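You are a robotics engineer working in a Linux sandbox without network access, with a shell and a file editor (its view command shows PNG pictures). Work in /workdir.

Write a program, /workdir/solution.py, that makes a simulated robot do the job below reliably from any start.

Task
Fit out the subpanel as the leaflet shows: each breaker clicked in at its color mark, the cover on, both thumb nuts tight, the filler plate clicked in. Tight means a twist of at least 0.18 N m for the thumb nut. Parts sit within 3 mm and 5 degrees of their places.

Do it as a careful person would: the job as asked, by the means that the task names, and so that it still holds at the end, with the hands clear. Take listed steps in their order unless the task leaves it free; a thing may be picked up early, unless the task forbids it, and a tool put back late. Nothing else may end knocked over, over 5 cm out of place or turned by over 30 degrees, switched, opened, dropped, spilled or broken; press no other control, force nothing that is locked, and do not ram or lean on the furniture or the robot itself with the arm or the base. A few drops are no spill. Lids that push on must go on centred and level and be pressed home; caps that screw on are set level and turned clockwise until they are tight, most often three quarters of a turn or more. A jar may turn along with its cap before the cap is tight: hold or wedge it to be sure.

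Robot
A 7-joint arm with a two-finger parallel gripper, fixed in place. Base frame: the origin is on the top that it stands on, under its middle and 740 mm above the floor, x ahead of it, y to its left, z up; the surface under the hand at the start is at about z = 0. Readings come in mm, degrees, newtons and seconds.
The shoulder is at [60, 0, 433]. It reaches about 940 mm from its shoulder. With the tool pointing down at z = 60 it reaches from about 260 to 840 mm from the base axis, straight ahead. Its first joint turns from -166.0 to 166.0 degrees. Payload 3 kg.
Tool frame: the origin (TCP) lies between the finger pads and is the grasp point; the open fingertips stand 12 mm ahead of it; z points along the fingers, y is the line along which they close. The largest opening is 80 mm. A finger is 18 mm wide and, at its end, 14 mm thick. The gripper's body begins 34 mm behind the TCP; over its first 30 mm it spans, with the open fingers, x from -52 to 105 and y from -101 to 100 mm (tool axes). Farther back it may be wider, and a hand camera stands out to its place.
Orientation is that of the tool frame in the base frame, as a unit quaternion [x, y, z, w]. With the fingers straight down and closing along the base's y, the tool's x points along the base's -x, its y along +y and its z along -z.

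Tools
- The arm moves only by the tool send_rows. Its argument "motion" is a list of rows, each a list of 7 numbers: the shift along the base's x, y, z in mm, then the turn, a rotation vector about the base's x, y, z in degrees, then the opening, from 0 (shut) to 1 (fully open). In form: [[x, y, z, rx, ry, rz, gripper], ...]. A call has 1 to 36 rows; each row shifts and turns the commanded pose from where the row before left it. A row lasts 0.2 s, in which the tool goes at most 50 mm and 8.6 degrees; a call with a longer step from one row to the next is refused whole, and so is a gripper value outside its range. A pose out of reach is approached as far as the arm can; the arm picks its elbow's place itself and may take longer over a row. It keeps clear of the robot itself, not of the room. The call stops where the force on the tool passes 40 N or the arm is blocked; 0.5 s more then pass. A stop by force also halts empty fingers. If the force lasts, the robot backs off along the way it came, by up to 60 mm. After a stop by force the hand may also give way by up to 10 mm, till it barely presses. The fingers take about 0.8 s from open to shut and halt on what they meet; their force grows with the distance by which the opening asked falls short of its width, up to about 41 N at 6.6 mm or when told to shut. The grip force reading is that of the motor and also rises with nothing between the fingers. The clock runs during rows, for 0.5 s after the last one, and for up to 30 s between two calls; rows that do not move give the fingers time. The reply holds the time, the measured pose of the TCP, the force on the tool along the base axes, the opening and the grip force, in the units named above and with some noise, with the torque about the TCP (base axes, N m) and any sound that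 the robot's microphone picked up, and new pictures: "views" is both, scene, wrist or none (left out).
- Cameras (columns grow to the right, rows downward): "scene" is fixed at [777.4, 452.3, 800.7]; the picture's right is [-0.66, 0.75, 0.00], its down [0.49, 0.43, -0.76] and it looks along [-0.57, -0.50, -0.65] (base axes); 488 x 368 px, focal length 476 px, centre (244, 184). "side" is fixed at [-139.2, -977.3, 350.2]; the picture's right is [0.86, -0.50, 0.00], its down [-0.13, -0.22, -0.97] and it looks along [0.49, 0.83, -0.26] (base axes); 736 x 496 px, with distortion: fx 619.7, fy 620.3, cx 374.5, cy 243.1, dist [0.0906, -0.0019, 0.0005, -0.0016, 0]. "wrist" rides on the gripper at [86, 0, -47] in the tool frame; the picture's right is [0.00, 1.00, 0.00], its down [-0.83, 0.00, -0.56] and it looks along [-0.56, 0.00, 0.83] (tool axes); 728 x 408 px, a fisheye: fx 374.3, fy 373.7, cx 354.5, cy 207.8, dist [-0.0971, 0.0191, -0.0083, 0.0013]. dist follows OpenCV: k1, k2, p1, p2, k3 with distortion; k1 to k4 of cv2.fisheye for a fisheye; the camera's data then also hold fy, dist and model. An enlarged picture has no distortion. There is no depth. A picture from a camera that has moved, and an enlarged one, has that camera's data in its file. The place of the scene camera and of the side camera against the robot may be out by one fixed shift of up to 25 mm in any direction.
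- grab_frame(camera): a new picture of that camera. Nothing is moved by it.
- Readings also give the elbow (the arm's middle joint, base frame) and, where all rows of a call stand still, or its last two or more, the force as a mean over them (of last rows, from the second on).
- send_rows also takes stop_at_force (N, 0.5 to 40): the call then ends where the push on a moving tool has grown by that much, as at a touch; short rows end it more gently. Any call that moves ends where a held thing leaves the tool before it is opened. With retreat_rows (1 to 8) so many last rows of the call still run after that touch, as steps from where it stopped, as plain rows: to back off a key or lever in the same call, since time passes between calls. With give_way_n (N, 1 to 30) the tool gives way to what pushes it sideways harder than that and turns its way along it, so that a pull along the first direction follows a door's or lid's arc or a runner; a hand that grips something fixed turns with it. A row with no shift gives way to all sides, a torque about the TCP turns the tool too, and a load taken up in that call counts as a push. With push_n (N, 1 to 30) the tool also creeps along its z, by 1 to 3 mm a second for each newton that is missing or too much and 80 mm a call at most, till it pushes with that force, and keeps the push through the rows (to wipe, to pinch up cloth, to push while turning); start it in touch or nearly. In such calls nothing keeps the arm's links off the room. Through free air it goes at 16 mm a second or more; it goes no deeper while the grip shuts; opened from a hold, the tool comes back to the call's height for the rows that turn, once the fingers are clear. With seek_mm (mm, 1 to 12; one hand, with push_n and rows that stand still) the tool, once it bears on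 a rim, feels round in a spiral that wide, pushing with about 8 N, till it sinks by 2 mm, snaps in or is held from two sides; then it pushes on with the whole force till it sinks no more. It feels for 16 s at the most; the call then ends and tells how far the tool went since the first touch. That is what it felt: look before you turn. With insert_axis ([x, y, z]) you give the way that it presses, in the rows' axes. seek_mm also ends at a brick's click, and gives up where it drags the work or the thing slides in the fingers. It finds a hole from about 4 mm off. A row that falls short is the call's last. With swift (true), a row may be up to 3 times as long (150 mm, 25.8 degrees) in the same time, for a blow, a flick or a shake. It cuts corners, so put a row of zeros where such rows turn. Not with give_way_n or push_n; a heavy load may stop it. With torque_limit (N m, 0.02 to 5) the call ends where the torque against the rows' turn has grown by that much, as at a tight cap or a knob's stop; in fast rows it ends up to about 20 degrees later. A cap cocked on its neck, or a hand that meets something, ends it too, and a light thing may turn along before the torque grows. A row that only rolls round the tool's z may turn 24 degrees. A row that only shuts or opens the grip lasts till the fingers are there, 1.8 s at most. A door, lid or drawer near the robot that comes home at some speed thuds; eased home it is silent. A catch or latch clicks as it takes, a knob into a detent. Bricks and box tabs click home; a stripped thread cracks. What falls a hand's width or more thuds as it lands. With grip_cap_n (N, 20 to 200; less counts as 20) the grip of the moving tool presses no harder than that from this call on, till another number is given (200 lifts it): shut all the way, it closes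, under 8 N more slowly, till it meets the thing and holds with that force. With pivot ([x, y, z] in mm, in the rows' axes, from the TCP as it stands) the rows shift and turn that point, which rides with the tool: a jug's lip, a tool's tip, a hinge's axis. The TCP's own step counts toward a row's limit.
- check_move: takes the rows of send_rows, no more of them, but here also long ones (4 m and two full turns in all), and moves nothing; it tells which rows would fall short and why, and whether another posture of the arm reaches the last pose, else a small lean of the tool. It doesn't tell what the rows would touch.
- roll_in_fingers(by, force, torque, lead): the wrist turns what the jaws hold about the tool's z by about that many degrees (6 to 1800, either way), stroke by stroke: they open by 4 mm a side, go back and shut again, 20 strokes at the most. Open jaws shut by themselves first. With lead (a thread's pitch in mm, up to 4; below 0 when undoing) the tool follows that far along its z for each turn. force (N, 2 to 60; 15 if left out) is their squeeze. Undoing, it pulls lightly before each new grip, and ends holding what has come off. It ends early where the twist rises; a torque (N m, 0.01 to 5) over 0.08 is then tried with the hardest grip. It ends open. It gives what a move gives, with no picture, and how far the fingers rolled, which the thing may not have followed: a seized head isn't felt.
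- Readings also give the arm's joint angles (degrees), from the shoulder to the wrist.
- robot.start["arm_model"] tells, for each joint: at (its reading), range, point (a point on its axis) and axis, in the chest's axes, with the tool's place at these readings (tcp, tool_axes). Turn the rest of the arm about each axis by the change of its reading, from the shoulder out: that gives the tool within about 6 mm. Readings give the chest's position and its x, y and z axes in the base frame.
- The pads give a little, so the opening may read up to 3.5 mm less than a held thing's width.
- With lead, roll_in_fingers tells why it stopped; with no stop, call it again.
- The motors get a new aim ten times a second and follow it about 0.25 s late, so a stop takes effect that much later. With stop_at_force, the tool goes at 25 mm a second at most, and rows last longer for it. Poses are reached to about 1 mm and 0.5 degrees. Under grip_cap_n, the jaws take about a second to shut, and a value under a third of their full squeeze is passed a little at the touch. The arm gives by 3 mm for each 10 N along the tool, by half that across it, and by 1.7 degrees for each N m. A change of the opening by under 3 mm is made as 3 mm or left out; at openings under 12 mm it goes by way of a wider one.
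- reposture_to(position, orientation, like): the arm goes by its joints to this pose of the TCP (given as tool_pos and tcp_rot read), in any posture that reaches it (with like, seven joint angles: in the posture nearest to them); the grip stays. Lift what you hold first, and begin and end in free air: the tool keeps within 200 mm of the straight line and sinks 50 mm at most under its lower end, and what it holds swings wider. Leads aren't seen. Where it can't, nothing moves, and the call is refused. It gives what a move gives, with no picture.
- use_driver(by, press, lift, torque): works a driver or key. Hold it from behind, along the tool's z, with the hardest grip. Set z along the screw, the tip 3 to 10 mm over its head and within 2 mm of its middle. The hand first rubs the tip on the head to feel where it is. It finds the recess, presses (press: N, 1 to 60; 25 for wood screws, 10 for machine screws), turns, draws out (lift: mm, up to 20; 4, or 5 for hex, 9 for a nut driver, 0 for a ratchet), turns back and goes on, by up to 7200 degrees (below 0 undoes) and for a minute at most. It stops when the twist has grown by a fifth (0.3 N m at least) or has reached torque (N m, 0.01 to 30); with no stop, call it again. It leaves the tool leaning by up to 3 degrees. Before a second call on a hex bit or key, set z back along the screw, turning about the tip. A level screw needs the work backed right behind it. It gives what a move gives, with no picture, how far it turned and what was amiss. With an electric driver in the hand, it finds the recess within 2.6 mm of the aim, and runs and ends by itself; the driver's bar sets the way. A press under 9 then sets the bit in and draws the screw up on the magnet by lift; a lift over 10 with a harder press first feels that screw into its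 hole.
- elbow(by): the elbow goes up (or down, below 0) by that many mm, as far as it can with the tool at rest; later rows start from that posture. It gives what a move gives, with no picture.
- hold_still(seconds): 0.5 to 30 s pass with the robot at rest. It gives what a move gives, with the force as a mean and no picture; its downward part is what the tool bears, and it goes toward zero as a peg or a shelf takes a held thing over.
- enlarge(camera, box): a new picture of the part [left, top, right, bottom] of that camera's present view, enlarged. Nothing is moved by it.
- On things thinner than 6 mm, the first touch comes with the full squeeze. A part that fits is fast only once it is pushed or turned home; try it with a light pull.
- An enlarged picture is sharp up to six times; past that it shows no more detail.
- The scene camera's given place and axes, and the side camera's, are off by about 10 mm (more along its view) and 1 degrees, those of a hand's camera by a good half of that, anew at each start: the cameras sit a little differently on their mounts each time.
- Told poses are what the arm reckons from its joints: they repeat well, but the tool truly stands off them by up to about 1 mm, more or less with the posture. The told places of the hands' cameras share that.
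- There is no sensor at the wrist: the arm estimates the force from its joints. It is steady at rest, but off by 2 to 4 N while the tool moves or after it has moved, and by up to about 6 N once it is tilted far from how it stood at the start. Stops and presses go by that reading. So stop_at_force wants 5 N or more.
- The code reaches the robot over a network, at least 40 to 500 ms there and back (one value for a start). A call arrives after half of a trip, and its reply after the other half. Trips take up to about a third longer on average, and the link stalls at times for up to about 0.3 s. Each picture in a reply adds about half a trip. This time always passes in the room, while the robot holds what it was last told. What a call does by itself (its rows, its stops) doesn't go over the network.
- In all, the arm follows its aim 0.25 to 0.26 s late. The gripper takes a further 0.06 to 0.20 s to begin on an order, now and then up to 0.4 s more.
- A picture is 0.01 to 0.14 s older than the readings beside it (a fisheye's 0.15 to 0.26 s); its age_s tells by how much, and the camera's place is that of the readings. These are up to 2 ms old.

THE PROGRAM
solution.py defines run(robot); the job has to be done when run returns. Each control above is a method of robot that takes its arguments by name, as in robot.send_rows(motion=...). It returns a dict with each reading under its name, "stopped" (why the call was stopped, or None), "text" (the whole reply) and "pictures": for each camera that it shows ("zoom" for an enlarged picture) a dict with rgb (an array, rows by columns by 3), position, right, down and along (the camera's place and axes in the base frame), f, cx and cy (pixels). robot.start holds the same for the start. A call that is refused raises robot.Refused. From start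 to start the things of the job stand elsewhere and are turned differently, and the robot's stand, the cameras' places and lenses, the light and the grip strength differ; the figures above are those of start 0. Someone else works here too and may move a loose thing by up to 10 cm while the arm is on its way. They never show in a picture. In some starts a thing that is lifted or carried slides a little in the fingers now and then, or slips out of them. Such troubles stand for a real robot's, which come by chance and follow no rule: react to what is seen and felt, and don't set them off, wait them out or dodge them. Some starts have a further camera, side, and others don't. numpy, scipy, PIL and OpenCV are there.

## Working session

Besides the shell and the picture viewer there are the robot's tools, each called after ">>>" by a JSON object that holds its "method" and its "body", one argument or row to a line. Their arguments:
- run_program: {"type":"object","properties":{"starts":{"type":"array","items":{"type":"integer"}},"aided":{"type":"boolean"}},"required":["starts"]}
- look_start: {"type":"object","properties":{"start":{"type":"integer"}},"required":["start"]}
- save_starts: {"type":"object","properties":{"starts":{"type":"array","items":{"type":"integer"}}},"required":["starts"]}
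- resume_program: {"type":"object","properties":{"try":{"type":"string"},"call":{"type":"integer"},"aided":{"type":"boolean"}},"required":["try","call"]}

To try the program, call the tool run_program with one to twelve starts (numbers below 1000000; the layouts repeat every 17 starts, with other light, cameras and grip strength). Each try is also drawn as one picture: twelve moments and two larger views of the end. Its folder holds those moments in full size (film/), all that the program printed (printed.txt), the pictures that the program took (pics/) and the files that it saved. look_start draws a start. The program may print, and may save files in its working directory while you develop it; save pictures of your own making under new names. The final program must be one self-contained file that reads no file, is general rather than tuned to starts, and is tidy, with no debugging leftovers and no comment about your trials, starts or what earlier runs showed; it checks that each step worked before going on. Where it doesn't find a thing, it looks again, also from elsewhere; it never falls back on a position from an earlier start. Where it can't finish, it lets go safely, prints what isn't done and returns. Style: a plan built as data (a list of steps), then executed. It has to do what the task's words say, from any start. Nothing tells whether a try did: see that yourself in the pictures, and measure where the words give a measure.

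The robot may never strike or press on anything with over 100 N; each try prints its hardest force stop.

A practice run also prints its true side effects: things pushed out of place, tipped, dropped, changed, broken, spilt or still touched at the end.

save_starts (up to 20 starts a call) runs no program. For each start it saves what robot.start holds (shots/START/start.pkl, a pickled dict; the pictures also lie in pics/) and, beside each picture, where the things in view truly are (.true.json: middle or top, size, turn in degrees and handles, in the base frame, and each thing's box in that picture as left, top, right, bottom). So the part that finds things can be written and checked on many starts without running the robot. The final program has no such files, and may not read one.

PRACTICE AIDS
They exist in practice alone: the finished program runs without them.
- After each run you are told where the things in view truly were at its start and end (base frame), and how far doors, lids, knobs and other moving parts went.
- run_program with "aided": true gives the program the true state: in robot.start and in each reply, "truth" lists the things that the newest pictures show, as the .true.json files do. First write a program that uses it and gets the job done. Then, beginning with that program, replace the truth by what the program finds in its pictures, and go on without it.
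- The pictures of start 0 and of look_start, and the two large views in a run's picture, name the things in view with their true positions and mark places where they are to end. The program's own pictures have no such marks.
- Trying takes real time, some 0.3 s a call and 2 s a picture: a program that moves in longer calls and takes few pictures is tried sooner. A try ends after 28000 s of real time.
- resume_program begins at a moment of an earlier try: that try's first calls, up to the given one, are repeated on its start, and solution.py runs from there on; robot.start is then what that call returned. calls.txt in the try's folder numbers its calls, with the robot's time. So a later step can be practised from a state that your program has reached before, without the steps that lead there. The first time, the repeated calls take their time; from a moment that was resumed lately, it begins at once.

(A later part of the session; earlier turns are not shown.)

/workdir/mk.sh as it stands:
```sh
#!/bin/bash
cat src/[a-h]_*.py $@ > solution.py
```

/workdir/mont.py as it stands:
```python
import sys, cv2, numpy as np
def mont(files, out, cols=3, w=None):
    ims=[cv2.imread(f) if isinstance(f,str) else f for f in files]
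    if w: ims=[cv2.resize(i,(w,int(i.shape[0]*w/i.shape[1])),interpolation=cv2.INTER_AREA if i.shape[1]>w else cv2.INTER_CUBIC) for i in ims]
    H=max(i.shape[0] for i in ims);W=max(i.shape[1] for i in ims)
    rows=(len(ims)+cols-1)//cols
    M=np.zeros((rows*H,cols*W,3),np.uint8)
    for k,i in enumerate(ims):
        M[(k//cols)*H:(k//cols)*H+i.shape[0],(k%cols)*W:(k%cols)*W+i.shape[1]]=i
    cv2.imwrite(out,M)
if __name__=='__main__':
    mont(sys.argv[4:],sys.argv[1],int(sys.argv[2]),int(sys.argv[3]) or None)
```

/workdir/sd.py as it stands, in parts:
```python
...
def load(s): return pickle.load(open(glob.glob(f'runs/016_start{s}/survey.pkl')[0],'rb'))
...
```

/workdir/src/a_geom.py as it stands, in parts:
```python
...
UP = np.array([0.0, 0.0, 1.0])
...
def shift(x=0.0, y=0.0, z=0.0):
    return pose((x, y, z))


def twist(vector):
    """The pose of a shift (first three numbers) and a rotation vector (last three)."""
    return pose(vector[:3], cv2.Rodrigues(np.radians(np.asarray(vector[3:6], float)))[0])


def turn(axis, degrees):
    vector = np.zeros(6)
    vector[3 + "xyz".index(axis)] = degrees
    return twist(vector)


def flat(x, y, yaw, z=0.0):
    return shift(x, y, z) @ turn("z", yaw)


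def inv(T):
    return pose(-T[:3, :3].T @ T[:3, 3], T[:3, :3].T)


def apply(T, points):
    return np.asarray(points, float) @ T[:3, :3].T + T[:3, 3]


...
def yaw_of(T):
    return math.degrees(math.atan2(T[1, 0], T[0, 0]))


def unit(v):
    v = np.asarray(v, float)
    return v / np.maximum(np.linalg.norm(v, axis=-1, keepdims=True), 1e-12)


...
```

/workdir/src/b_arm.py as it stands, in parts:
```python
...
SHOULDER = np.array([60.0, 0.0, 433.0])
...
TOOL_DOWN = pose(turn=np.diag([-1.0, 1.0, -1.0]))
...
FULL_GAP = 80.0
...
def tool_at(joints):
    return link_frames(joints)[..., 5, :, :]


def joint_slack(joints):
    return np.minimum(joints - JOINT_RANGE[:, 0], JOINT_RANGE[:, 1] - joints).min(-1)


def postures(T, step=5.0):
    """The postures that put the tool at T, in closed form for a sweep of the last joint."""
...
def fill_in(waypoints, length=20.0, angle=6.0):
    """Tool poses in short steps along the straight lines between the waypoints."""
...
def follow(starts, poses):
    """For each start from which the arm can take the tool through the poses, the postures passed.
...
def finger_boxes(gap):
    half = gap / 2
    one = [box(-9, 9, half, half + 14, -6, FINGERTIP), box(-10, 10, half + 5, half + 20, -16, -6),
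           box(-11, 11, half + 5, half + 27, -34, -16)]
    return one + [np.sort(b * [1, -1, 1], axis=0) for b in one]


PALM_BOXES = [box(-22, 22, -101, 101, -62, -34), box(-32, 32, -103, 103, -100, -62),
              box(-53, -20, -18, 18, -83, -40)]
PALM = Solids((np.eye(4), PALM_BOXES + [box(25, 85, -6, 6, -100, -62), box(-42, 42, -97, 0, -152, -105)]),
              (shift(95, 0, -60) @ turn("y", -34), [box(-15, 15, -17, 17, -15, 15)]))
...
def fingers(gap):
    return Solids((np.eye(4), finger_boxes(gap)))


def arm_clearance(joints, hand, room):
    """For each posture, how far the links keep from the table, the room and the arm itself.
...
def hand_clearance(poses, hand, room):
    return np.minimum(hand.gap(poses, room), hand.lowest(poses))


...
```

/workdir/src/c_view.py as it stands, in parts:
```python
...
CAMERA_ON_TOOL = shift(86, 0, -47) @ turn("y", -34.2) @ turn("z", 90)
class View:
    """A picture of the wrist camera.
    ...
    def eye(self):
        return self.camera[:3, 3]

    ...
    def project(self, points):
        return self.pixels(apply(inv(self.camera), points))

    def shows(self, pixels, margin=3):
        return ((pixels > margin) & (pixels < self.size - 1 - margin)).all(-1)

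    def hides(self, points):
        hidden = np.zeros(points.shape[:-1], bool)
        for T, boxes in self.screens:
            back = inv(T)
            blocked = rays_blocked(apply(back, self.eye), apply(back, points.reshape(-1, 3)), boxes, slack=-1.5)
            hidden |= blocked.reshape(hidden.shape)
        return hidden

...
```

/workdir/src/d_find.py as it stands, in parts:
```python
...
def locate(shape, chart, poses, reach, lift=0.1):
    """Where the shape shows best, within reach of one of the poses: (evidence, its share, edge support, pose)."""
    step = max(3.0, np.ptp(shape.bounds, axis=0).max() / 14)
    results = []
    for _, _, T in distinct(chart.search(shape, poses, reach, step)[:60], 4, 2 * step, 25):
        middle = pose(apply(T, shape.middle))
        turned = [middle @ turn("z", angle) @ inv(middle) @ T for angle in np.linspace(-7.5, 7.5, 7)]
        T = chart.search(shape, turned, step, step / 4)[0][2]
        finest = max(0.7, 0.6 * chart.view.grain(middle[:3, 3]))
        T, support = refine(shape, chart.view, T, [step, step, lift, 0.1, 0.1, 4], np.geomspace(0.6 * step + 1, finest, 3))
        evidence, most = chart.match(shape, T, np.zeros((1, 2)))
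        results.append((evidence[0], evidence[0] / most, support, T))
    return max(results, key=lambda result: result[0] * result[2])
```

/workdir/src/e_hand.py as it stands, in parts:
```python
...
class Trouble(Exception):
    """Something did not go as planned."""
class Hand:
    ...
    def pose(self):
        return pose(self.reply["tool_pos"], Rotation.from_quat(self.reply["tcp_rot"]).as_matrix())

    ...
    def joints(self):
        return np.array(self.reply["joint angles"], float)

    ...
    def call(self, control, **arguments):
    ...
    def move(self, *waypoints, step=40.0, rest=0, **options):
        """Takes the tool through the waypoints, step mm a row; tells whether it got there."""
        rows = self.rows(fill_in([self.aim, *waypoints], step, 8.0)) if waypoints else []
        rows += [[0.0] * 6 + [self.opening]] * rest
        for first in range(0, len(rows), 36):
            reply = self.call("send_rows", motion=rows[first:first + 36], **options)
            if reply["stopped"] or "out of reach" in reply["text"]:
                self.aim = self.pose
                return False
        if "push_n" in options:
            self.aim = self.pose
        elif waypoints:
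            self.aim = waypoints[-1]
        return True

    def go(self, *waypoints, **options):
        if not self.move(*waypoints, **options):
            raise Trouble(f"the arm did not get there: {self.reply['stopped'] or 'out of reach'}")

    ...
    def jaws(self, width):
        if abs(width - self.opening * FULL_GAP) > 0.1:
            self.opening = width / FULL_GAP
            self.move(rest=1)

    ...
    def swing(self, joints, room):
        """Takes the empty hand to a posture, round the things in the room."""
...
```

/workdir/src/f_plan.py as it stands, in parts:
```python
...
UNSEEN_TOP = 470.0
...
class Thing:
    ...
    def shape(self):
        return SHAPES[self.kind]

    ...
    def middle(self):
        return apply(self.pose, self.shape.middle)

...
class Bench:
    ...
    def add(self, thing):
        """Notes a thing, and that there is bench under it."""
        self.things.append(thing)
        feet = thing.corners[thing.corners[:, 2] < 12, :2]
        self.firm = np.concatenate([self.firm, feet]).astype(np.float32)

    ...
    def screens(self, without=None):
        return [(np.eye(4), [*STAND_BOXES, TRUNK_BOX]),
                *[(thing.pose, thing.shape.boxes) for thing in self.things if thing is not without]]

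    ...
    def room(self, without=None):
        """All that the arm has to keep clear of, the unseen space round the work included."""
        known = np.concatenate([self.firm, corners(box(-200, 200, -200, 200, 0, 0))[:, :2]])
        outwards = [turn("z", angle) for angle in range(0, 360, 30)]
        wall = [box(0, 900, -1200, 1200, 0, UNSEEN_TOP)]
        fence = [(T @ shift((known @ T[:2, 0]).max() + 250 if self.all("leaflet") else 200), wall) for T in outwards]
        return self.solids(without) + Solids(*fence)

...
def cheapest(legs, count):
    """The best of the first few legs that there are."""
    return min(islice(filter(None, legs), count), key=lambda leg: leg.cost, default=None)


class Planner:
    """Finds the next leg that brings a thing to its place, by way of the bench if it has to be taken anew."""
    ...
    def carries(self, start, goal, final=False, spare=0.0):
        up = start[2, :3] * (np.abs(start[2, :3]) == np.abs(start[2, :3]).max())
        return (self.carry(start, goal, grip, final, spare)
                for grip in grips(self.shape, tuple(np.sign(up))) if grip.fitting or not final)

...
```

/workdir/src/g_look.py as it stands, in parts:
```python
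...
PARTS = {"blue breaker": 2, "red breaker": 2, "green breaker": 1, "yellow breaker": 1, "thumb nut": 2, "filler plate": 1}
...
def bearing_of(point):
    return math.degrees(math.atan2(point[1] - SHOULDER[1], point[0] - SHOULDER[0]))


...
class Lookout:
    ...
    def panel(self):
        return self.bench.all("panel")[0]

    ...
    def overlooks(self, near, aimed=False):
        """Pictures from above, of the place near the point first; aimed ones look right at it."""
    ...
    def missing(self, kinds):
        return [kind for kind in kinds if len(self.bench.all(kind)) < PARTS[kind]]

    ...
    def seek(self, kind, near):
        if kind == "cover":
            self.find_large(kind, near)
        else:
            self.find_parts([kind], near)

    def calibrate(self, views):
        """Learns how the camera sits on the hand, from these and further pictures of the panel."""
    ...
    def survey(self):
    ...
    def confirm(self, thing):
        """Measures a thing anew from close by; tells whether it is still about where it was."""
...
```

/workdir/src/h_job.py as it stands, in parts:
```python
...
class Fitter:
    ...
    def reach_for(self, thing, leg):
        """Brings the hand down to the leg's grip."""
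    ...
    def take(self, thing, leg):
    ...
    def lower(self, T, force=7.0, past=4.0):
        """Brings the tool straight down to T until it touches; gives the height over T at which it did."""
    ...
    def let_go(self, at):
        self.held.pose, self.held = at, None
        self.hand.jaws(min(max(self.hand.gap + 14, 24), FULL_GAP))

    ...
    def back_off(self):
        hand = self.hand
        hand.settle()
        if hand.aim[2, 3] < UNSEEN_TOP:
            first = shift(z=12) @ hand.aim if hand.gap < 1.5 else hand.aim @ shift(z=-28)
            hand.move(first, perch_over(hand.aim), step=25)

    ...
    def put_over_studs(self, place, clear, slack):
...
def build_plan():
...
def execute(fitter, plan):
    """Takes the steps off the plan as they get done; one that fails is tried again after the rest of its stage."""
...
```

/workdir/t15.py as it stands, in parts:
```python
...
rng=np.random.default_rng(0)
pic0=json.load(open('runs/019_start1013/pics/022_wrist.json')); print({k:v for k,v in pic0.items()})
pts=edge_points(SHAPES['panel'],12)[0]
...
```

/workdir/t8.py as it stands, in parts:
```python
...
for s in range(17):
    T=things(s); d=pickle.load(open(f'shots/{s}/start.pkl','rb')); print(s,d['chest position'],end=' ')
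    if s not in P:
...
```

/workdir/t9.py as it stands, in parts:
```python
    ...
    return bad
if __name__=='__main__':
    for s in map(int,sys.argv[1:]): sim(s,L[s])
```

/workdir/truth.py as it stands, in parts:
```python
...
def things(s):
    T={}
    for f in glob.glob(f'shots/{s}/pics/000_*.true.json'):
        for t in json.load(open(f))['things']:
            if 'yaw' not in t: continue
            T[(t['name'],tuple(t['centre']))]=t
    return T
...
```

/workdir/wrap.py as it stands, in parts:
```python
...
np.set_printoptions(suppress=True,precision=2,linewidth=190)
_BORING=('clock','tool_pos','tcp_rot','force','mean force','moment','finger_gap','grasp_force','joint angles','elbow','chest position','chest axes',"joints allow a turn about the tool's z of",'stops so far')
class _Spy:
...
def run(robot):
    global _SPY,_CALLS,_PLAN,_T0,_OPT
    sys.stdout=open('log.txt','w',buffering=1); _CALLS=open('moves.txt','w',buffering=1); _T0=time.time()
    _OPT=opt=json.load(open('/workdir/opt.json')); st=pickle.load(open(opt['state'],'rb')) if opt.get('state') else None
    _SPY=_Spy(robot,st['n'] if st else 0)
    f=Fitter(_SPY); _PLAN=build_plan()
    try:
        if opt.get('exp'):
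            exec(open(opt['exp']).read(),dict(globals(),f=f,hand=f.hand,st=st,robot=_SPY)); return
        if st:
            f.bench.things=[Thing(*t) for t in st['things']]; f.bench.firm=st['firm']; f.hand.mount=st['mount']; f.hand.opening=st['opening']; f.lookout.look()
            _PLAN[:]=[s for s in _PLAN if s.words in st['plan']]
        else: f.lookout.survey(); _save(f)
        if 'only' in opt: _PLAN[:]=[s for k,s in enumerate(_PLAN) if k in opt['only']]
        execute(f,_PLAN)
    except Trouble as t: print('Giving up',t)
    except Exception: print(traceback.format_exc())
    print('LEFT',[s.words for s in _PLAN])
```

```bash
cd /workdir && grep -A8 '#406 ' runs/021_start1025/moves.txt | cut -c1-250; grep roll_in runs/021_start1026/moves.txt | cut -c1-250; echo; grep -B5 'left the tool' runs/021_start1033/moves.txt | cut -c1-160;  grep -e took -e 'confirm' runs/021_start1033/log.txt | tail -8
```

```text
   #406 651.4 send_rows 6 [  0.   0. -10.   0.   0.   0.] {'stop_at_force': 7.0} -> [246.1, 372.4, 115.4] F[-1.3, -0.1, 2.2] gap 25.2 ["stopped in row 6: the force on the tool changed by as much as was asked; the commanded pose now lies on the row's 
   #407 712.1 roll_in_fingers 0  {'by': 1080, 'force': 20, 'torque': 0.3, 'lead': 1.0} -> [245.0, 372.9, 112.8] F[-0.9, 0.0, 1.9] gap 39.4 ['fingers rolled: 980.0', 'strokes: 6']
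   #408 773.5 roll_in_fingers 0  {'by': 1080, 'force': 20, 'torque': 0.3, 'lead': 1.0} -> [244.8, 372.6, 111.6] F[-1.3, 2.8, 2.0] gap 39.8 ['fingers rolled: 900.0', 'strokes: 6']
   #409 836.7 roll_in_fingers 0  {'by': 1080, 'force': 20, 'torque': 0.3, 'lead': 1.0} -> [245.2, 372.2, 110.7] F[-1.0, 1.4, -0.2] gap 39.1 ['fingers rolled: 554.0', 'strokes: 7']
   #410 908.1 roll_in_fingers 0  {'by': 1080, 'force': 20, 'torque': 0.3, 'lead': 1.0} -> [245.1, 372.4, 110.6] F[0.3, 1.1, 0.4] gap 38.8 ['fingers rolled: 631.0', 'strokes: 10']
   #411 979.3 roll_in_fingers 0  {'by': 1080, 'force': 20, 'torque': 0.3, 'lead': 1.0} -> [245.9, 369.8, 112.4] F[-1.0, 0.7, 3.2] gap 39.4 ['fingers rolled: 851.0', 'strokes: 8']
   #412 980.3 send_rows 2 [0. 0. 0. 0. 0. 0.] {} -> [245.9, 369.8, 112.4] F[-0.9, 0.8, 3.2] gap 39.4 []
   #413 981.7 send_rows 4 [ 0.5  0.5 70.   0.   0.   0. ] {} -> [246.1, 370.8, 183.1] F[-0.2, 0.4, 2.2] gap 39.4 []
   #414 982.7 send_rows 1 [0. 0. 0. 0. 0. 0.] {} -> [246.2, 370.8, 182.7] F[-0.2, 0.3, 2.2] gap 39.4 []
   #393 725.6 roll_in_fingers 0  {'by': 1080, 'force': 20, 'torque': 0.3, 'lead': 1.0} -> [372.3, -144.9, 114.2] F[-0.5, 3.0, 1.9] gap 38.9 ['fingers rolled: 1050.0', 'strokes: 7']
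   #394 786.2 roll_in_fingers 0  {'by': 1080, 'force': 20, 'torque': 0.3, 'lead': 1.0} -> [371.2, -145.2, 111.5] F[-0.6, 1.0, 2.3] gap 38.9 ['fingers rolled: 900.0', 'strokes: 6']
   #395 836.3 roll_in_fingers 0  {'by': 1080, 'force': 20, 'torque': 0.3, 'lead': 1.0} -> [372.1, -145.3, 111.4] F[0.2, 0.9, 2.0] gap 38.6 ['fingers rolled: 381.0', 'strokes: 6', 'stopped: the twist at the wrist rose to the torque asked for']
   #417 945.9 roll_in_fingers 0  {'by': 1080, 'force': 20, 'torque': 0.3, 'lead': 1.0} -> [372.0, -355.1, 115.0] F[0.8, 0.8, 2.0] gap 38.9 ['fingers rolled: 1000.0', 'strokes: 7']
   #418 1006.6 roll_in_fingers 0  {'by': 1080, 'force': 20, 'torque': 0.3, 'lead': 1.0} -> [372.0, -355.3, 112.2] F[-0.2, 1.3, 2.8] gap 38.9 ['fingers rolled: 900.0', 'strokes: 6']
   #419 1072.1 roll_in_fingers 0  {'by': 1080, 'force': 20, 'torque': 0.3, 'lead': 1.0} -> [372.1, -355.0, 112.3] F[-1.1, 0.2, 1.6] gap 38.6 ['fingers rolled: 424.0', 'strokes: 8', 'stopped: the twist at the wrist rose to the torque asked for']

   #130 219.8 send_rows 5 [  9.4  -0.  -92.2   0.    0.    0. ] {'stop_at_force': 8} -> [367.9, 75.0, 42.3] F[-0.3, -0.2, 2.2] gap 56.0 []
   #131 220.8 send_rows 2 [0. 0. 0. 0. 0. 0.] {} -> [367.9, 75.0, 42.5] F[-0.4, -0.4, 2.3] gap 56.0 []
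   #132 222.6 send_rows 2 [  5.9   0.3 -27.   -0.    0.    0.1] {'stop_at_force': 8} -> [373.3, 75.2, 15.6] F[0.0, 0.7, 1.3] gap 56.0 []
   #133 224.3 send_rows 1 [0. 0. 0. 0. 0. 0.] {} -> [373.2, 75.3, 15.7] F[-0.1, 0.8, 1.2] gap 42.0 []
   #134 225.5 send_rows 1 [ 0.  0. 12.  0.  0.  0.] {'stop_at_force': 8} -> [373.3, 75.3, 27.2] F[0.1, 0.8, 0.4] gap 42.0 []
   #135 229.8 send_rows 21 [ 29.   -1.9 124.1  23.   85.9 -29.5] {} -> [401.0, 73.8, 152.4] F[0.6, -0.5, -4.1] gap 0.0 ['stopped in row 19: the held thing left 
--
   #294 506.9 send_rows 5 [ -0.   -0.  -93.2   0.    0.    0. ] {'stop_at_force': 8} -> [595.0, 164.4, 42.0] F[0.4, -0.7, 0.6] gap 77.4 []
   #295 507.9 send_rows 2 [0. 0. 0. 0. 0. 0.] {} -> [594.8, 164.3, 42.1] F[0.3, -0.6, 0.7] gap 77.4 []
   #296 509.7 send_rows 2 [  0.1   0.2 -28.3  -0.2  -0.1  -0.3] {'stop_at_force': 8} -> [594.5, 165.0, 13.2] F[0.8, 0.6, -0.5] gap 77.4 []
   #297 511.5 send_rows 1 [0. 0. 0. 0. 0. 0.] {} -> [594.5, 164.9, 13.4] F[0.9, 0.5, -0.5] gap 64.1 []
   #298 512.8 send_rows 1 [ 0.  0. 12.  0.  0.  0.] {'stop_at_force': 8} -> [594.4, 164.4, 25.9] F[0.5, -0.2, -3.0] gap 64.1 []
   #299 514.5 send_rows 21 [-138.9  -79.5   76.     0.     0.    95.4] {} -> [582.1, 155.1, 101.6] F[-0.9, 0.0, 0.6] gap 0.0 ['stopped in row 5: the held thing 
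--
   #313 535.2 send_rows 5 [ -4.3 -15.1 -92.8   0.    0.    0. ] {'stop_at_force': 8} -> [596.9, 203.7, 41.9] F[1.7, 0.0, 1.1] gap 56.2 []
   #314 536.2 send_rows 2 [0. 0. 0. 0. 0. 0.] {} -> [596.9, 203.7, 42.2] F[1.8, 0.0, 1.2] gap 56.2 []
   #315 538.1 send_rows 2 [ -2.7 -10.4 -26.    0.    0.1   0. ] {'stop_at_force': 8} -> [593.7, 193.0, 15.9] F[1.6, 0.1, 1.1] gap 56.2 []
   #316 539.8 send_rows 1 [0. 0. 0. 0. 0. 0.] {} -> [593.7, 192.9, 15.8] F[1.6, -0.2, 1.1] gap 41.9 []
   #317 540.9 send_rows 1 [ 0.  0. 12.  0.  0.  0.] {'stop_at_force': 8} -> [593.7, 192.2, 27.7] F[0.5, 0.6, -2.4] gap 41.9 []
   #318 542.2 send_rows 21 [-146.2 -121.8  124.7   82.6  -35.1  -13.9] {} -> [591.1, 189.5, 106.1] F[1.1, 0.4, -0.1] gap 0.0 ['stopped in row 4: the held thing 
--
   #330 558.1 send_rows 5 [ -2.9  -8.8 -92.3   0.    0.    0. ] {'stop_at_force': 8} -> [598.0, 205.1, 42.1] F[-0.4, 0.8, 0.6] gap 56.2 []
   #331 559.2 send_rows 2 [0. 0. 0. 0. 0. 0.] {} -> [598.1, 205.2, 42.4] F[-0.5, 0.8, 0.5] gap 56.2 []
   #332 561.0 send_rows 2 [ -1.4  -5.6 -27.   -0.1  -0.2   0.1] {'stop_at_force': 8} -> [596.9, 199.4, 15.5] F[0.0, -0.8, 1.6] gap 56.2 []
   #333 562.7 send_rows 1 [0. 0. 0. 0. 0. 0.] {} -> [597.0, 199.6, 15.6] F[0.2, -0.5, 1.6] gap 42.0 []
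   #334 563.9 send_rows 1 [ 0.  0. 12.  0.  0.  0.] {'stop_at_force': 8} -> [596.9, 199.7, 27.1] F[-1.0, -0.4, -1.3] gap 42.0 []
   #335 568.1 send_rows 21 [-148.3 -127.4  124.2   81.8  -36.6  -11.8] {} -> [457.8, 77.7, 152.6] F[0.2, -0.5, -1.3] gap 0.0 ['stopped in row 19: the held thing
[291 t501 p88] confirm True red breaker [0.87 0.58] moved [0.7 0. ] [585.48 171.42  12.32] err [0.5 1.4 0.3]
[297 t512 p88] took gap 64.1 off [ 0.4   0.36  0.42  0.06 -0.13  0.09]
[305 t521 p89] confirm True red breaker [0.88 0.59] moved [ 5.7 10.6] [586.97 168.1   12.32] err [1.  1.1 0.3]
[310 t529 p90] confirm True red breaker [0.72 0.54] moved [1.  0.1] [586.67 167.22  12.2 ] err [0.7 0.2 0.2]
[316 t540 p90] took gap 41.9 off [-0.37 -0.34  0.6   0.1  -0.05  0.01]
[324 t549 p91] confirm True red breaker [0.74 0.55] moved [8.  2.1] [588.52 174.79  12.14] err [ 0.5 -0.2  0.1]
[327 t552 p92] confirm True red breaker [0.78 0.57] moved [0.4 0.1] [588.66 175.12  12.04] err [0.7 0.1 0. ]
[333 t563 p92] took gap 42.0 off [ 0.01  0.3  -0.24 -0.15 -0.12  0.04]
```

```bash
cd /workdir && grep -e '] hold ' runs/021_start1033/log.txt; grep -l -r 'left the tool' runs/*/printed.txt runs/*/moves.txt runs/*/log.txt 2>/dev/null; ls runs | tr '\n' ' '
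```

```text
[117 t196 p68] hold 0.44 tool-frame shift [-0.92 -0.29 -0.79] turn [-0.4  0.   0.1]
[161 t278 p75] hold 0.44 tool-frame shift [-0.56  0.77 -0.16] turn [-0.2 -1.8  0.6]
[180 t311 p77] hold 0.46 tool-frame shift [ 0.12 -0.18  0.19] turn [ 0.1  0.  -0. ]
[201 t349 p79] hold 0.47 tool-frame shift [ 0.19  0.44 -0.77] turn [ 0.5 -1.1 -0.2]
[220 t381 p81] hold 0.45 tool-frame shift [-0.37  0.75 -0.59] turn [ 0.  -0.3  0.2]
[241 t415 p83] hold 0.37 tool-frame shift [ 0.51 -0.28 -0.76] turn [ 0.7  0.3 -0.1]
[260 t450 p85] hold 0.63 tool-frame shift [-0.4   0.58 -0.8 ] turn [ 0.5 -0.1  0.3]
[279 t481 p87] hold 0.42 tool-frame shift [-0.69  0.06  5.13] turn [ 0.  -0.7  0.3]
runs/010_start0/printed.txt
runs/021_start1033/moves.txt
runs/013_start119/log.txt
runs/021_start1033/log.txt
002_start14 003_start0 005_start0 006_start0 007_start0 008_start0 009_start0 010_start0 011_start0 012_start0 012_start17 012_start34 013_start0 013_start102 013_start119 013_start17 013_start34 013_start51 013_start68 013_start85 015_start119 015_start136 015_start17 015_start34 015_start51 015_start68 016_start1003 016_start1004 016_start1005 016_start1006 016_start1007 016_start1008 016_start1009 016_start1012 016_start1014 016_start1016 016_start1017 016_start1018 017_start2 017_start4 017_start5 018_start0 019_start1003 019_start1008 019_start1013 019_start1017 020_start1013 021_start1020 021_start1025 021_start1026 021_start1033 
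```

View /workdir/runs/021_start1033/film.png

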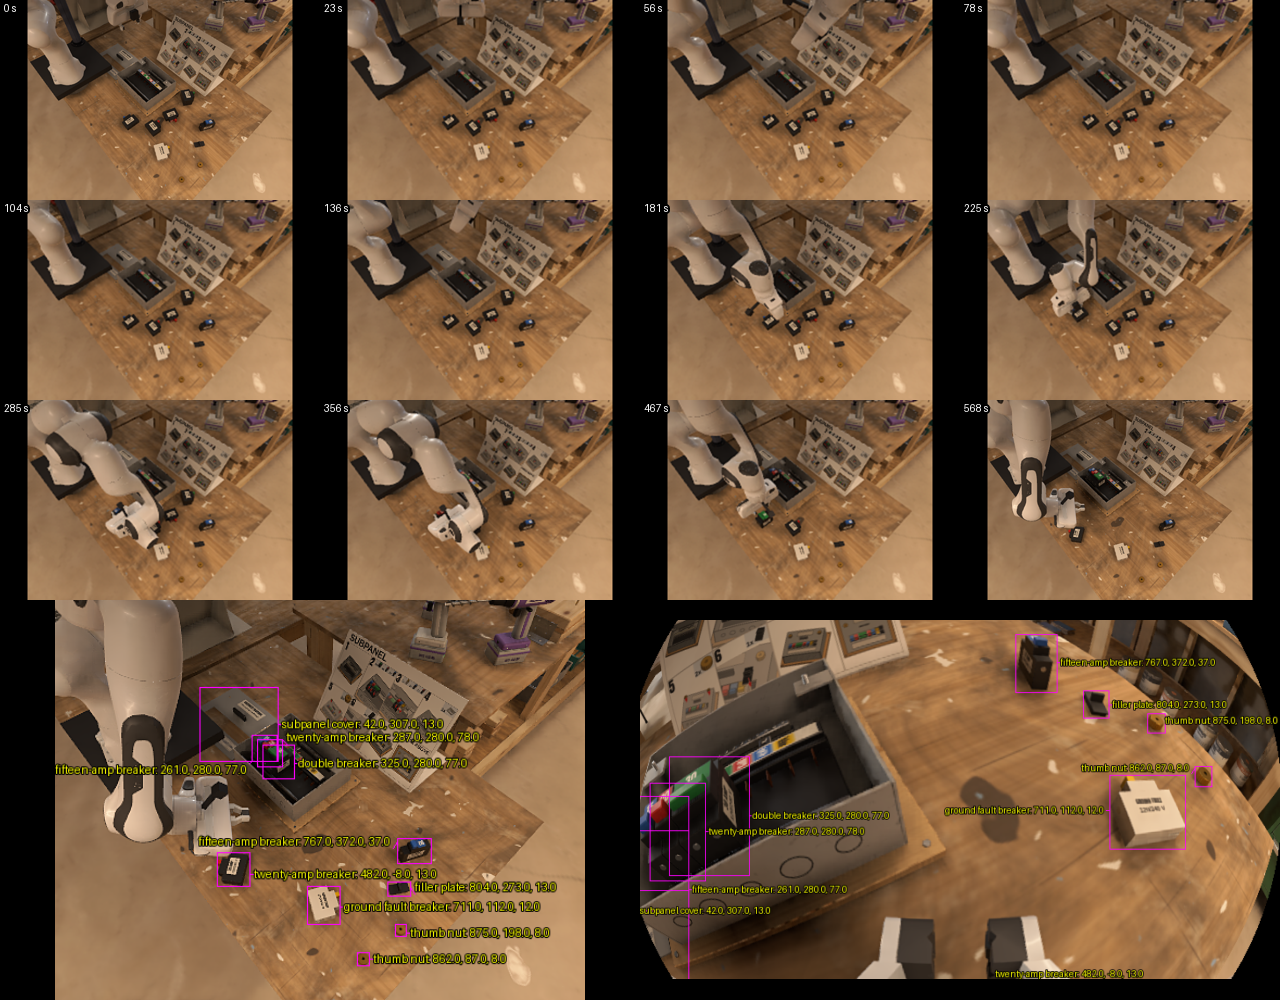

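```bash
cd /workdir && grep -B6 -A2 'left the tool' runs/010_start0/printed.txt | cut -c1-220; echo; grep -B8 -A2 'left the tool' runs/013_start119/log.txt | cut -c1-220; sed -n 1,60p runs/013_start119/solution.py | tail -5; grep -n "def run" -A45 runs/013_start119/solution.py | cut -c1-200
```

```text
route 1
   rep [-52.1  13.7 -19.6 147.2  13.2  20.4  -3.1] [-0.8 -0.1  0.7 -0.1 -0.3  0.1  0.2] 2.4 None
up 8.5 [182.5, -428.5, 203.6] cmd [ 182.5 -428.5  203.6] rot [0. 0. 0.] F [-0.4, -0.5, -0.1] M [0.0, -0.21, 0.28] gap 0.0 0.0 ['heard: thud', 'stopped in row 6: the held thing left the tool; the commanded pose is now the
   rep [139.8 -12.2 -70.1 160.7 -26.9  26.   12. ] [-3.5  1.7  4.4  0.1  4.  -0.5 -2.7] 14.5 None
1 OK dq [189. -22. -47.  13. -37.   3.  13.] dev 313 sink 0 smin end 0.056 path 0.056 dt 6.0 gap 0.0

   rep [ 27.6   9.9 -33.8 170.3  36.7 -24.9   0.3] [-4.9 -0.2  5.  -0.1  1.3 -0.8 -1.3] 55.7 None real 4.9
   rep [ 24.4   7.4 -18.4 168.3   8.6 -24.6 -21.9] [ 1.7 -0.1 -1.7 -0.1 -0.1  0.4  0.5] 57.6 None real 5.2
   rep [ 86.4   0.4 -58.6 172.1  12.1   0.1  23.9] [ 18.3  -0.  -18.9   0.1  -2.9   0.1   2.1] 62.6 None real 14.5
   rep [115.6   5.1 -48.7 164.1  58.4   2.3  58.2] [ 0.4 -0.  -0.5  0.1 -1.1  0.1  0.7] 65.5 None real 9.2
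   rep [120.4   1.6 -55.4 164.3  63.3   0.5  78.3] [-4.2 -0.5  3.7  0.5 -3.2 -0.4  2.3] 67.1 None real 4.9
   rep [120.3   5.6 -65.6 164.4  84.7 -12.7  87.4] [-7.9 -1.3  7.8 -0.  -0.3 -1.5 -0.3] 68.8 None real 5.2
   rep [118.9   5.1 -49.  162.1 113.8 -13.4  50.2] [-1.6 -0.4  2.   0.7 -2.3 -0.4  2.7] 70.8 None real 6.8
   rep [122.7   4.5 -40.  165.5  79.6 -13.9  52.8] [ 0.1  0.   0.1 -0.1  0.2 -0.1  0.1] 72.7 None real 5.8
   rep [117.8   3.5 -41.7 169.   78.2 -18.6  87.7] [-2.1 -0.2  2.7 -0.8  2.4  0.4 -5.7] 74.8 the held thing left the tool; the commanded pose is now the measured one real 6.5
    """Distance and angle between two poses."""
    return np.linalg.norm(A[:3, 3] - B[:3, 3]), np.linalg.norm(rotvec(A[:3, :3] @ B[:3, :3].T))


def between(A, B, share):
466:def run(robot):
467-    import builtins,io,sys
468-    out=sys.stdout; sys.stdout=open('log.txt','w')
469-    a=Arm(robot); t0=time.time()
470-    G=flat(183,-428.6,-80.4,62.5)@TOOL_DOWN
471-    q,c=plan([shift(z=120)@G,G],PALM+fingers(60),ROOM,a.q); a.swing(q,PALM+fingers(80),ROOM)
472-    a.go(shift(z=30)@G,g=.75); a.go(G,step=15); a.go(g=0); a.go(shift(z=150)@G,step=35)
473-    rng=np.random.default_rng(int(abs(robot.start['tool_pos'][0])*10)); hand=PALM+fingers(42)+HELD; D=[]
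474-    while len(D)<34 and a.last['finger_gap']>30:
475-        Q=a.q+rng.normal(0,1,(400,7))*[25,8,25,8,55,18,50]*rng.choice([.4,1,1.4])
476-        Q=Q[(joint_slack(Q)>1)&(abs(Q[:,2])<70)&(Q[:,5]<35)&(Q[:,1]>-5)]
477-        T=tool_at(Q); Q=Q[(T[:,2,3]>185)&(T[:,2,3]<300)&(T[:,2,2]<-.8)&(np.hypot(T[:,0,3]-60,T[:,1,3])<480)&(abs(np.arctan2(T[:,1,3],T[:,0,3]-60))<1.5)]
478-        for q in Q[:5]:
479-            P=np.linspace(a.q,q,20); TT=tool_at(P)
480-            if hand_clearance(TT,hand,ROOM).min()<12 or arm_clearance(P,hand,ROOM).min()<15: continue
481-            q0=a.q; c0=a.last['clock']; t=time.time(); ok=a.rep(q); D.append((ok,q0,q,a.q,a.last['clock']-c0,time.time()-t,a.last['finger_gap'])); break
482-    pickle.dump(D,open('hops.pkl','wb')); sys.stdout=out; print(len(D),sum(d[0] for d in D),'real',time.time()-t0,a.last['clock'])
```

```bash
cd /workdir && cat > ex.py <<'E'
start=int(os.getcwd().split('start')[-1])
L=pickle.load(open('/workdir/layouts.pkl','rb'))[start%17]
lk=f.lookout
def lite():
    hand.go(shift(z=max(0, UNSEEN_TOP + 60 - hand.aim[2, 3])) @ hand.aim)
    for k,T in L: f.bench.add(Thing(k,T))
    lk.calibrate([next(lk.overlooks(lk.panel.middle))])
lite()
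if start==1025:
    def nut(self,place,aside):
        self.put_over_studs(place, 7, 1.6)
        self.held.pose, self.held = place, None
        for by in (900,900):
            r=hand.call("roll_in_fingers", by=by, force=20, torque=0.22, lead=1.0); print(r['text'])
        for k in range(7):
            hand.aim, hand.opening = hand.pose, hand.gap / FULL_GAP
            j=hand.joints[6]; print('j7',j)
            hand.move(hand.aim@turn('z',-150-j)); hand.move(rest=3); print('open',hand.reply['moment'])
            hand.jaws(0); hand.move(rest=3); print('shut',hand.reply['moment'],hand.gap,hand.reply['grasp_force'])
            big=0
            for n in range(12):
                hand.move(hand.aim@turn('z',16),rest=2); m=hand.reply['moment']; print('  ',round(hand.joints[6]),m,hand.pose[2,3],hand.gap,hand.reply['stopped'])
                big+=abs(m[2])>.2
                if big>6: break
            hand.jaws(39)
            if big>6: break
        for t in (0.22,0.26):
            r=hand.call("roll_in_fingers", by=360, force=40, torque=t, lead=1.0); print(r['text'])
    plan=build_plan()[6:8]; plan[1].fasten=nut
    _PLAN[:]=plan; execute(f,plan)
else:
    th=min((t for t in f.bench.things if 'breaker' in t.kind),key=lambda t:abs(np.linalg.norm(t.middle[:2]-SHOULDER[:2])-480)+300*(t.pose[2,2]>.5))
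    kind=th.kind
    def rel():
        c=[(np.array(t['centre']),t) for t in robot.truth if 'breaker' in t['name']]
        p,t=min(c,key=lambda e:np.linalg.norm(e[0]-hand.pose[:3,3])); return np.r_[apply(inv(hand.pose),p),t['tilt']].round()
    for cyc in range(8):
        try:
            pl=Planner(f.bench,th,[th.pose])
            leg=cheapest(pl.carries(th.pose,th.pose),1)
            hand.jaws(leg.grip.opening); hand.swing(leg.posture,f.bench.room())
            if not lk.confirm(th):
                near=th.middle; f.bench.things.remove(th); lk.seek(kind,near); th=f.bench.things[-1]; continue
            f.take(th,leg); G=hand.aim; line=[f'CYCLE {cyc} w{leg.grip.width:.0f} {rel()}']
            t=np.cross(UP,unit(G[:3,3]*[1,1,0]-SHOULDER*[1,1,0]))*70
            top=shift(z=150)@G
            for name,T in (('up40',shift(z=40)@G),('up150',top),('side',pose(t)@top),('back',pose(-t)@top),('side',pose(t)@top),('wait',None),('mid',top),('down',shift(z=10)@G)):
                ok=hand.move(T,step=25,rest=1) if T is not None else hand.move(rest=15)
                line.append(f'{name} {rel()}' if hand.gap>2 else f'{name} DROP z{hand.pose[2,3]:.0f}')
                if hand.gap<2: break
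            print(' | '.join(line))
            if hand.gap>2: f.lower(G); f.let_go(th.pose)
            f.held=None; f.back_off()
        except Trouble as t:
            print('trouble',t); f.held=None; f.back_off()
E
python3 - <<'E'
import pickle
print([k for k,T in pickle.load(open('/workdir/layouts.pkl','rb'))[5]])
E
sed -i 's/    f=Fitter(_SPY); _PLAN=build_plan()/    f=Fitter(_SPY); _PLAN=build_plan()/' wrap.py
python3 - <<'E'
def sub(f,a,b,n=1):
    s=open(f).read(); assert s.count(a)>=1,(f,a); open(f,'w').write(s.replace(a,b) if n==0 else s.replace(a,b,n))
sub('/workdir/src/d_find.py','''        turned = [middle @ turn("z", angle) @ inv(middle) @ T for angle in np.linspace(-7.5, 7.5, 7)]
''','''        turned = [middle @ turn("z", angle) @ inv(middle) @ T for angle in np.linspace(-leeway, leeway, 7)]
''')
sub('/workdir/src/d_find.py','''    results = []
''','''    results, leeway = [], 0.01 if shape.round else 7.5
''')
sub('/workdir/src/d_find.py','0.1, 0.1, 4]','0.1, 0.1, leeway / 2]')
E
./mk.sh wrap.py; echo '{"exp":"/workdir/ex.py"}' > opt.json
```

```text
['panel', 'cover', 'blue breaker', 'red breaker', 'green breaker', 'red breaker', 'blue breaker', 'yellow breaker', 'thumb nut', 'thumb nut', 'filler plate', 'leaflet']
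```

```bash
cd /workdir && cat > fake.py <<'E'
"""Kinematic stand-in for the robot: runs the real Fitter logic with true poses instead of pictures."""
import os
exec(open('dev.py').read())
L=pickle.load(open('layouts.pkl','rb'))
PIC=json.load(open('runs/019_start1013/pics/022_wrist.json'))
class Fake:
    class Refused(Exception): pass
    def __init__(s,q): s.q=np.array(q,float); s.gap=80.; s.t=0; s.n=0; s.aim=tool_at(s.q); s.start=s.reply(); s.width=0
    def reply(s,stop=None,text=''):
        T=tool_at(s.q); s.n+=1
        return {'tool_pos':T[:3,3].tolist(),'tcp_rot':Rotation.from_matrix(T[:3,:3]).as_quat().tolist(),'joint angles':s.q.tolist(),'finger_gap':s.gap,'force':[0,0,0],'moment':[0,0,0],'stopped':stop,'text':text}
    def send_rows(s,motion,**o):
        for r in motion:
            B=pose(s.aim[:3,3]+r[:3],twist([0,0,0,*r[3:6]])[:3,:3]@s.aim[:3,:3])
            if np.abs(r[:6]).max()>0:
                p=follow(s.q,fill_in([s.aim,B],15,4))
                if not len(p): s.aim=tool_at(s.q); return s.reply(None,'out of reach')
                s.q=p[0,-1]
            s.aim=B; s.gap=max(r[6]*80,s.width); s.t+=.2 if 'stop_at_force' not in o else max(.2,np.linalg.norm(r[:3])/25)
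        s.t+=.7
        return s.reply()
    def check_move(s,motion): return {'text':''}
    def reposture_to(s,position,orientation,like):
        s.t+=1+np.abs(s.q-like).max()/45; s.q=np.array(like); s.aim=tool_at(s.q); return s.reply()
def view_at(hand,screens):
    C=hand.pose@CAMERA_ON_TOOL
    return View(dict(PIC,rgb=np.zeros((408,728,3),np.uint8),position=C[:3,3],right=C[:3,0],down=C[:3,1],along=C[:3,2]),np.eye(4),[*screens,(hand.pose,finger_boxes(hand.gap)+PALM_BOXES)])
def play(name,items,q0,upto=99,verbose=False):
    robot=Fake(q0); f=Fitter(robot); lk=f.lookout; truth=[Thing(k,T) for k,T in items]; log=[]; t0=time.time()
    looks=[0]
    def look(points=None,without=None): looks[0]+=1; return view_at(f.hand,f.bench.screens(without))
    lk.look=look
    def visible(v,t,share):
        scr=v.screens; v.screens=[s for s in scr if s[1] is not t.shape.boxes]+[(o.pose,o.shape.boxes) for o in truth if o is not t and o.kind in PARTS]
        P=apply(t.pose,t.shape.spots[::3]); ok=v.shows(v.project(P),10)&~v.hides(P); v.screens=scr
        return ok.mean()>share
    def find_large(kind,near,poses=None):
        t=[t for t in truth if t.kind==kind][0]
        for v in lk.overlooks(near):
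            if visible(v,t,.6) and np.linalg.norm((t.middle-v.eye)[:2])<400: f.bench.add(t); return t,v
        raise Trouble('no '+kind)
    def find_parts(kinds,near):
        n=0
        for v in lk.overlooks(near,aimed=True):
            n+=1
            for t in truth:
                if t.kind in PARTS and t not in f.bench.things and visible(v,t,.85) and np.linalg.norm((t.middle-v.eye)[:2])<520: f.bench.add(t)
            if not lk.missing(kinds): break
        log.append(f'looks{n}'+str(lk.missing(kinds) or ''))
    lk.find_large=find_large; lk.find_parts=find_parts
    g=globals(); g['align']=lambda m,p,s:(m,p); g['refine']=lambda sh,v,T,*a:(T,1); g['locate']=lambda sh,c,poses,*a,**k:(1,1,1,poses[0]); g['Chart']=lambda *a,**k:None
    lk.confirm=lambda t:True; lk.hold_of=lambda t,h:(h,1)
    def take(t,leg): f.reach_for(t,leg); robot.width=leg.grip.width; f.hand.jaws(0); f.held,f.hold,f.trail=t,leg.grip.hold,[f.hand.aim]
    def lower(T,**k): f.hand.go(T); return 0
    def let_go(at,plain=f.let_go): w=robot.width; robot.width=0; plain(at)
    def slide(t,leg): f.reach_for(t,leg); f.hand.go(leg.way[-1]); t.pose=leg.goal
    def fasten(self,place,aside): f.hand.go(place@f.hold)
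    def run_leg(step,t,leg,aside,plain=f.run_leg):
        log.append(('D' if not leg.grip.width else 'F' if leg.final else 'U' if leg.goal[2,2]>.9 else 'H')); plain(step,t,leg,aside)
    f.take,f.lower,f.let_go,f.slide,f.run_leg=take,lower,let_go,slide,run_leg
    plan=build_plan()[:upto]
    for s in plan: s.fasten=fasten
    def do(step,plain=f.do):
        log.append(' '+step.kind[0]+':'); r=plain(step)
        if not r: log.append('FAIL')
        return r
    f.do=do
    try: lk.survey(); log.append(f' t{robot.t:.0f}'); execute(f,plan)
    except Trouble as t:
        import traceback; log.append(f' GIVEUP {t} {[x.name for x in traceback.extract_tb(t.__traceback__)][1:]} {robot.q.round()}')
    print(name,''.join(log),f't{robot.t:.0f} cpu{time.time()-t0:.0f}','LEFT %d'%len(plan) if plan else '',flush=True)
    return f
def q_of(s): return pickle.load(open(f'shots/{s}/start.pkl','rb'))['joint angles']
if __name__=='__main__':
    for s in map(int,sys.argv[2:]): play(s,L[s],q_of(s),int(sys.argv[1]))
E
python3 fake.py 0 $(seq 0 16)
```

```text
0 looks1 t46 t46 cpu3 
1 looks3 t53 t53 cpu4 
2 looks9['thumb nut'] t69 t69 cpu1 
3 looks2 t48 t48 cpu1 
4 looks1 t42 t42 cpu0 
5 looks3 t48 t48 cpu1 
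6 looks9['filler plate'] t69 t69 cpu2 
7 looks1 t45 t45 cpu4 
8 looks3 t52 t52 cpu1 
9  GIVEUP the arm finds no way round the things ['survey', 'find_large', 'overlooks', 'stand_at', 'swing'] [-115.  -10.   -1.  115.   -0.   75. -116.] t3 cpu1 
10 looks1 t46 t46 cpu3 
11 looks3 t48 t48 cpu1 
12 looks1 t47 t47 cpu1 
13 looks3 t48 t48 cpu1 
14 looks2 t48 t48 cpu1 
15 looks3 t52 t52 cpu1 
16 looks2 t48 t48 cpu1 
```

```bash
cd /workdir && cat > t17.py <<'E'
exec(open('fake.py').read().split("if __name__")[0])
real=find_route; cases=[]
def fr(a,b,h,room):
    t=time.time(); r=real(a,b,h,room); dt=time.time()-t
    if r is None or dt>1.5:
        e=np.array([a,b]); print('  route',r and len(r),f'{dt:.1f}s',a.round(),b.round(),'hand',hand_clearance(tool_at(e),h,room).round(),'arm',arm_clearance(e,h,room).round(),tool_at(e)[:,:3,3].round().tolist()); cases.append((a,b,h,room))
    return r
find_route=fr
rng=np.random.default_rng(1)
for s in (9,0,0,0,0,1,1,3,3,8,8,10,12):
    D=shift(*rng.normal(0,1.5,2))
    play(s,[(k,D@T) for k,T in L[s]],q_of(s),0)
E
python3 t17.py
```

```text
  route None 0.9s [-115.  -10.   -1.  115.   -0.   75. -116.] [-60.  24. -13.  70.   3. 121.  -3.] hand [48. 46.] arm [22. 24.] [[-166.0, -456.0, 530.0], [254.0, -509.0, 533.0]]
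9  GIVEUP the arm finds no way round the things ['survey', 'find_large', 'overlooks', 'stand_at', 'swing'] [-115.  -10.   -1.  115.   -0.   75. -116.] t3 cpu1 
  route 3 2.2s [ 75.  58. -86. 157.  80.  59.  69.] [ 32.  23.   9.  70.  -2. 121.   2.] hand [57. 45.] arm [107. 115.] [[380.0, -158.0, 205.0], [487.0, 338.0, 533.0]]
0 looks1 t46 t46 cpu3 
  route 3 2.3s [ 76.  58. -86. 157.  80.  59.  69.] [ 32.  23.   9.  70.  -2. 121.   2.] hand [57. 55.] arm [107. 115.] [[381.0, -155.0, 205.0], [486.0, 340.0, 533.0]]
0 looks1 t46 t46 cpu3 
  route 3 2.4s [ 76.  58. -86. 157.  80.  59.  69.] [ 33.  23.   9.  70.  -2. 121.   2.] hand [57. 54.] arm [107. 115.] [[381.0, -155.0, 205.0], [484.0, 342.0, 533.0]]
0 looks1 t46 t46 cpu3 
  route 3 2.2s [ 75.  58. -86. 157.  80.  59.  69.] [ 32.  23.   9.  70.  -2. 121.   2.] hand [57. 55.] arm [107. 115.] [[381.0, -155.0, 205.0], [485.0, 340.0, 533.0]]
0 looks1 t46 t46 cpu3 
  route 2 3.3s [ 56.  58. -86. 157.  80.  59.  69.] [ 16.  23.   9.  70.  -2. 121.   2.] hand [56. 47.] arm [107. 126.] [[311.0, -254.0, 205.0], [565.0, 203.0, 533.0]]
1 looks3 t53 t53 cpu4 
  route 2 3.3s [ 56.  58. -86. 157.  80.  59.  69.] [ 15.  23.   9.  70.  -2. 121.   2.] hand [56. 46.] arm [107. 126.] [[309.0, -255.0, 205.0], [566.0, 202.0, 533.0]]
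1 looks3 t53 t53 cpu4 
3 looks2 t48 t48 cpu1 
3 looks2 t48 t48 cpu1 
8 looks3 t52 t52 cpu1 
8 looks3 t52 t52 cpu1 
  route 3 1.9s [ 74.  58. -86. 157.  80.  59.  69.] [ 33.  23.   9.  70.  -2. 121.   2.] hand [57. 53.] arm [107. 115.] [[377.0, -163.0, 205.0], [482.0, 345.0, 533.0]]
10 looks1 t46 t46 cpu2 
12 looks1 t47 t47 cpu1 
```

```bash
cd /workdir && cat > t17.py <<'E'
exec(open('fake.py').read().split("if __name__")[0])
for s in range(17):
    P=L[s][0][1]; pts=np.array([apply(inv(P),Thing(k,T).middle) for k,T in L[s] if k in PARTS]); W=apply(P,pts)
    r=np.linalg.norm((W-SHOULDER)[:,:2],axis=1); b=[bearing_of(w) for w in W]; n=apply(P,[350,0,0])
    print(s,P[:2,3].round(),round(yaw_of(P)),'X',pts[:,0].min().round(),pts[:,0].max().round(),'Y',pts[:,1].min().round(),pts[:,1].max().round(),'reach',r.min().round(),r.max().round(),'bear',round(min(b)),round(max(b)),'near',round(np.linalg.norm((n-SHOULDER)[:2])),round(bearing_of(n)),'cover',apply(inv(P),L[s][1][1][:3,3])[:2].round())
b=Bench()
for k,T in L[5]:
    if k not in PARTS: b.add(Thing(k,T))
room=b.room()
for h in (520,560,600,640):
  for pitch in (0,10,20,30):
    ok=[]
    for reach in range(300,760,40):
        T=flat(*SHOULDER[:2],25) @ shift(reach, 0, h) @ turn("y", -pitch) @ TOOL_DOWN @ turn("z", 90)@inv(CAMERA_ON_TOOL)
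        q=postures(T); q=q[joint_slack(q)>2]
        ok.append('-' if not len(q) else 'a' if arm_clearance(q,PALM,room).max()<22 else 'h' if hand_clearance(T[None],PALM+fingers(0),room).min()<20 else str(reach))
    print(h,pitch,ok)
E
python3 t17.py
```

```text
0 [310. -50.] -90 X 215.0 537.0 Y -183.0 183.0 reach 284.0 667.0 bear -83 -37 near 472 -58 cover [-325.  -31.]
1 [ 311. -150.] -90 X 160.0 556.0 Y -176.0 174.0 reach 319.0 769.0 bear -80 -53 near 559 -63 cover [-360.    7.]
2 [ 310. -303.] -90 X 194.0 471.0 Y -168.0 188.0 reach 553.0 843.0 bear -81 -56 near 699 -69 cover [-348.  -39.]
3 [ 310. -150.] -90 X 190.0 536.0 Y -224.0 175.0 reach 359.0 763.0 bear -87 -48 near 559 -63 cover [-337.  -21.]
4 [305. 150.] -90 X 209.0 530.0 Y -185.0 185.0 reach 161.0 463.0 bear -77 -9 near 316 -39 cover [-359.  -70.]
5 [350. 315.] 0 X 171.0 514.0 Y -198.0 197.0 reach 476.0 849.0 bear 14 37 near 713 26 cover [-343.   24.]
6 [ 310. -250.] -90 X 174.0 515.0 Y -198.0 157.0 reach 429.0 834.0 bear -85 -55 near 650 -67 cover [-355.  -67.]
7 [ 331. -141.] -90 X 186.0 413.0 Y -261.0 113.0 reach 326.0 634.0 bear -88 -51 near 560 -61 cover [-344.  -75.]
8 [ 344. -111.] -89 X 187.0 579.0 Y -234.0 149.0 reach 304.0 766.0 bear -80 -46 near 543 -58 cover [-327.  -62.]
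9 [ 303. -295.] -90 X 74.0 500.0 Y -295.0 145.0 reach 369.0 796.0 bear -95 -58 near 689 -69 cover [-354.  -56.]
10 [305. -56.] -88 X 197.0 494.0 Y -229.0 169.0 reach 284.0 657.0 bear -85 -36 near 480 -58 cover [-374.  -67.]
11 [345. 305.] 0 X 80.0 450.0 Y -342.0 89.0 reach 379.0 811.0 bear -4 35 near 704 26 cover [-352.    9.]
12 [345.  11.] -90 X 257.0 602.0 Y -230.0 112.0 reach 335.0 602.0 bear -85 -37 near 443 -50 cover [-263. -105.]
13 [350. 305.] 0 X 118.0 525.0 Y -218.0 127.0 reach 418.0 839.0 bear 6 40 near 709 25 cover [-308.    2.]
14 [ 348. -196.] 0 X 91.0 397.0 Y -237.0 158.0 reach 507.0 793.0 bear -49 -3 near 667 -17 cover [-336. -103.]
15 [345. 255.] 0 X 176.0 494.0 Y -169.0 152.0 reach 469.0 809.0 bear 9 35 near 684 22 cover [-329.   47.]
16 [ 306. -220.] -89 X 191.0 552.0 Y -248.0 87.0 reach 414.0 776.0 bear -90 -55 near 623 -66 cover [-325.  -46.]
520 0 ['300', '340', '380', '420', '460', '500', '540', '580', '-', '-', '-', '-']
520 10 ['300', '340', '380', '420', '460', '500', '540', '580', '-', '-', '-', '-']
520 20 ['300', '340', '380', '420', '460', '500', '540', '580', 'h', '-', '-', '-']
520 30 ['300', '340', '380', '420', '460', '500', '540', '580', '620', 'h', '-', '-']
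560 0 ['300', '340', '380', '420', '460', '500', '540', '-', '-', '-', '-', '-']
560 10 ['300', '340', '380', '420', '460', '500', '540', '580', '-', '-', '-', '-']
560 20 ['300', '340', '380', '420', '460', '500', '540', '580', '620', '-', '-', '-']
560 30 ['300', '340', '380', '420', '460', '500', '540', '580', '620', '-', '-', '-']
600 0 ['300', '340', '380', '420', '460', '500', '-', '-', '-', '-', '-', '-']
600 10 ['300', '340', '380', '420', '460', '500', '540', '-', '-', '-', '-', '-']
600 20 ['300', '340', '380', '420', '460', '500', '540', '580', '-', '-', '-', '-']
600 30 ['300', '340', '380', '420', '460', '500', '540', '580', '620', '-', '-', '-']
640 0 ['300', '340', '380', '420', '460', '-', '-', '-', '-', '-', '-', '-']
640 10 ['300', '340', '380', '420', '460', '500', '540', '-', '-', '-', '-', '-']
640 20 ['300', '340', '380', '420', '460', '500', '540', '580', '-', '-', '-', '-']
640 30 ['300', '340', '380', '420', '460', '500', '540', '580', '-', '-', '-', '-']
```

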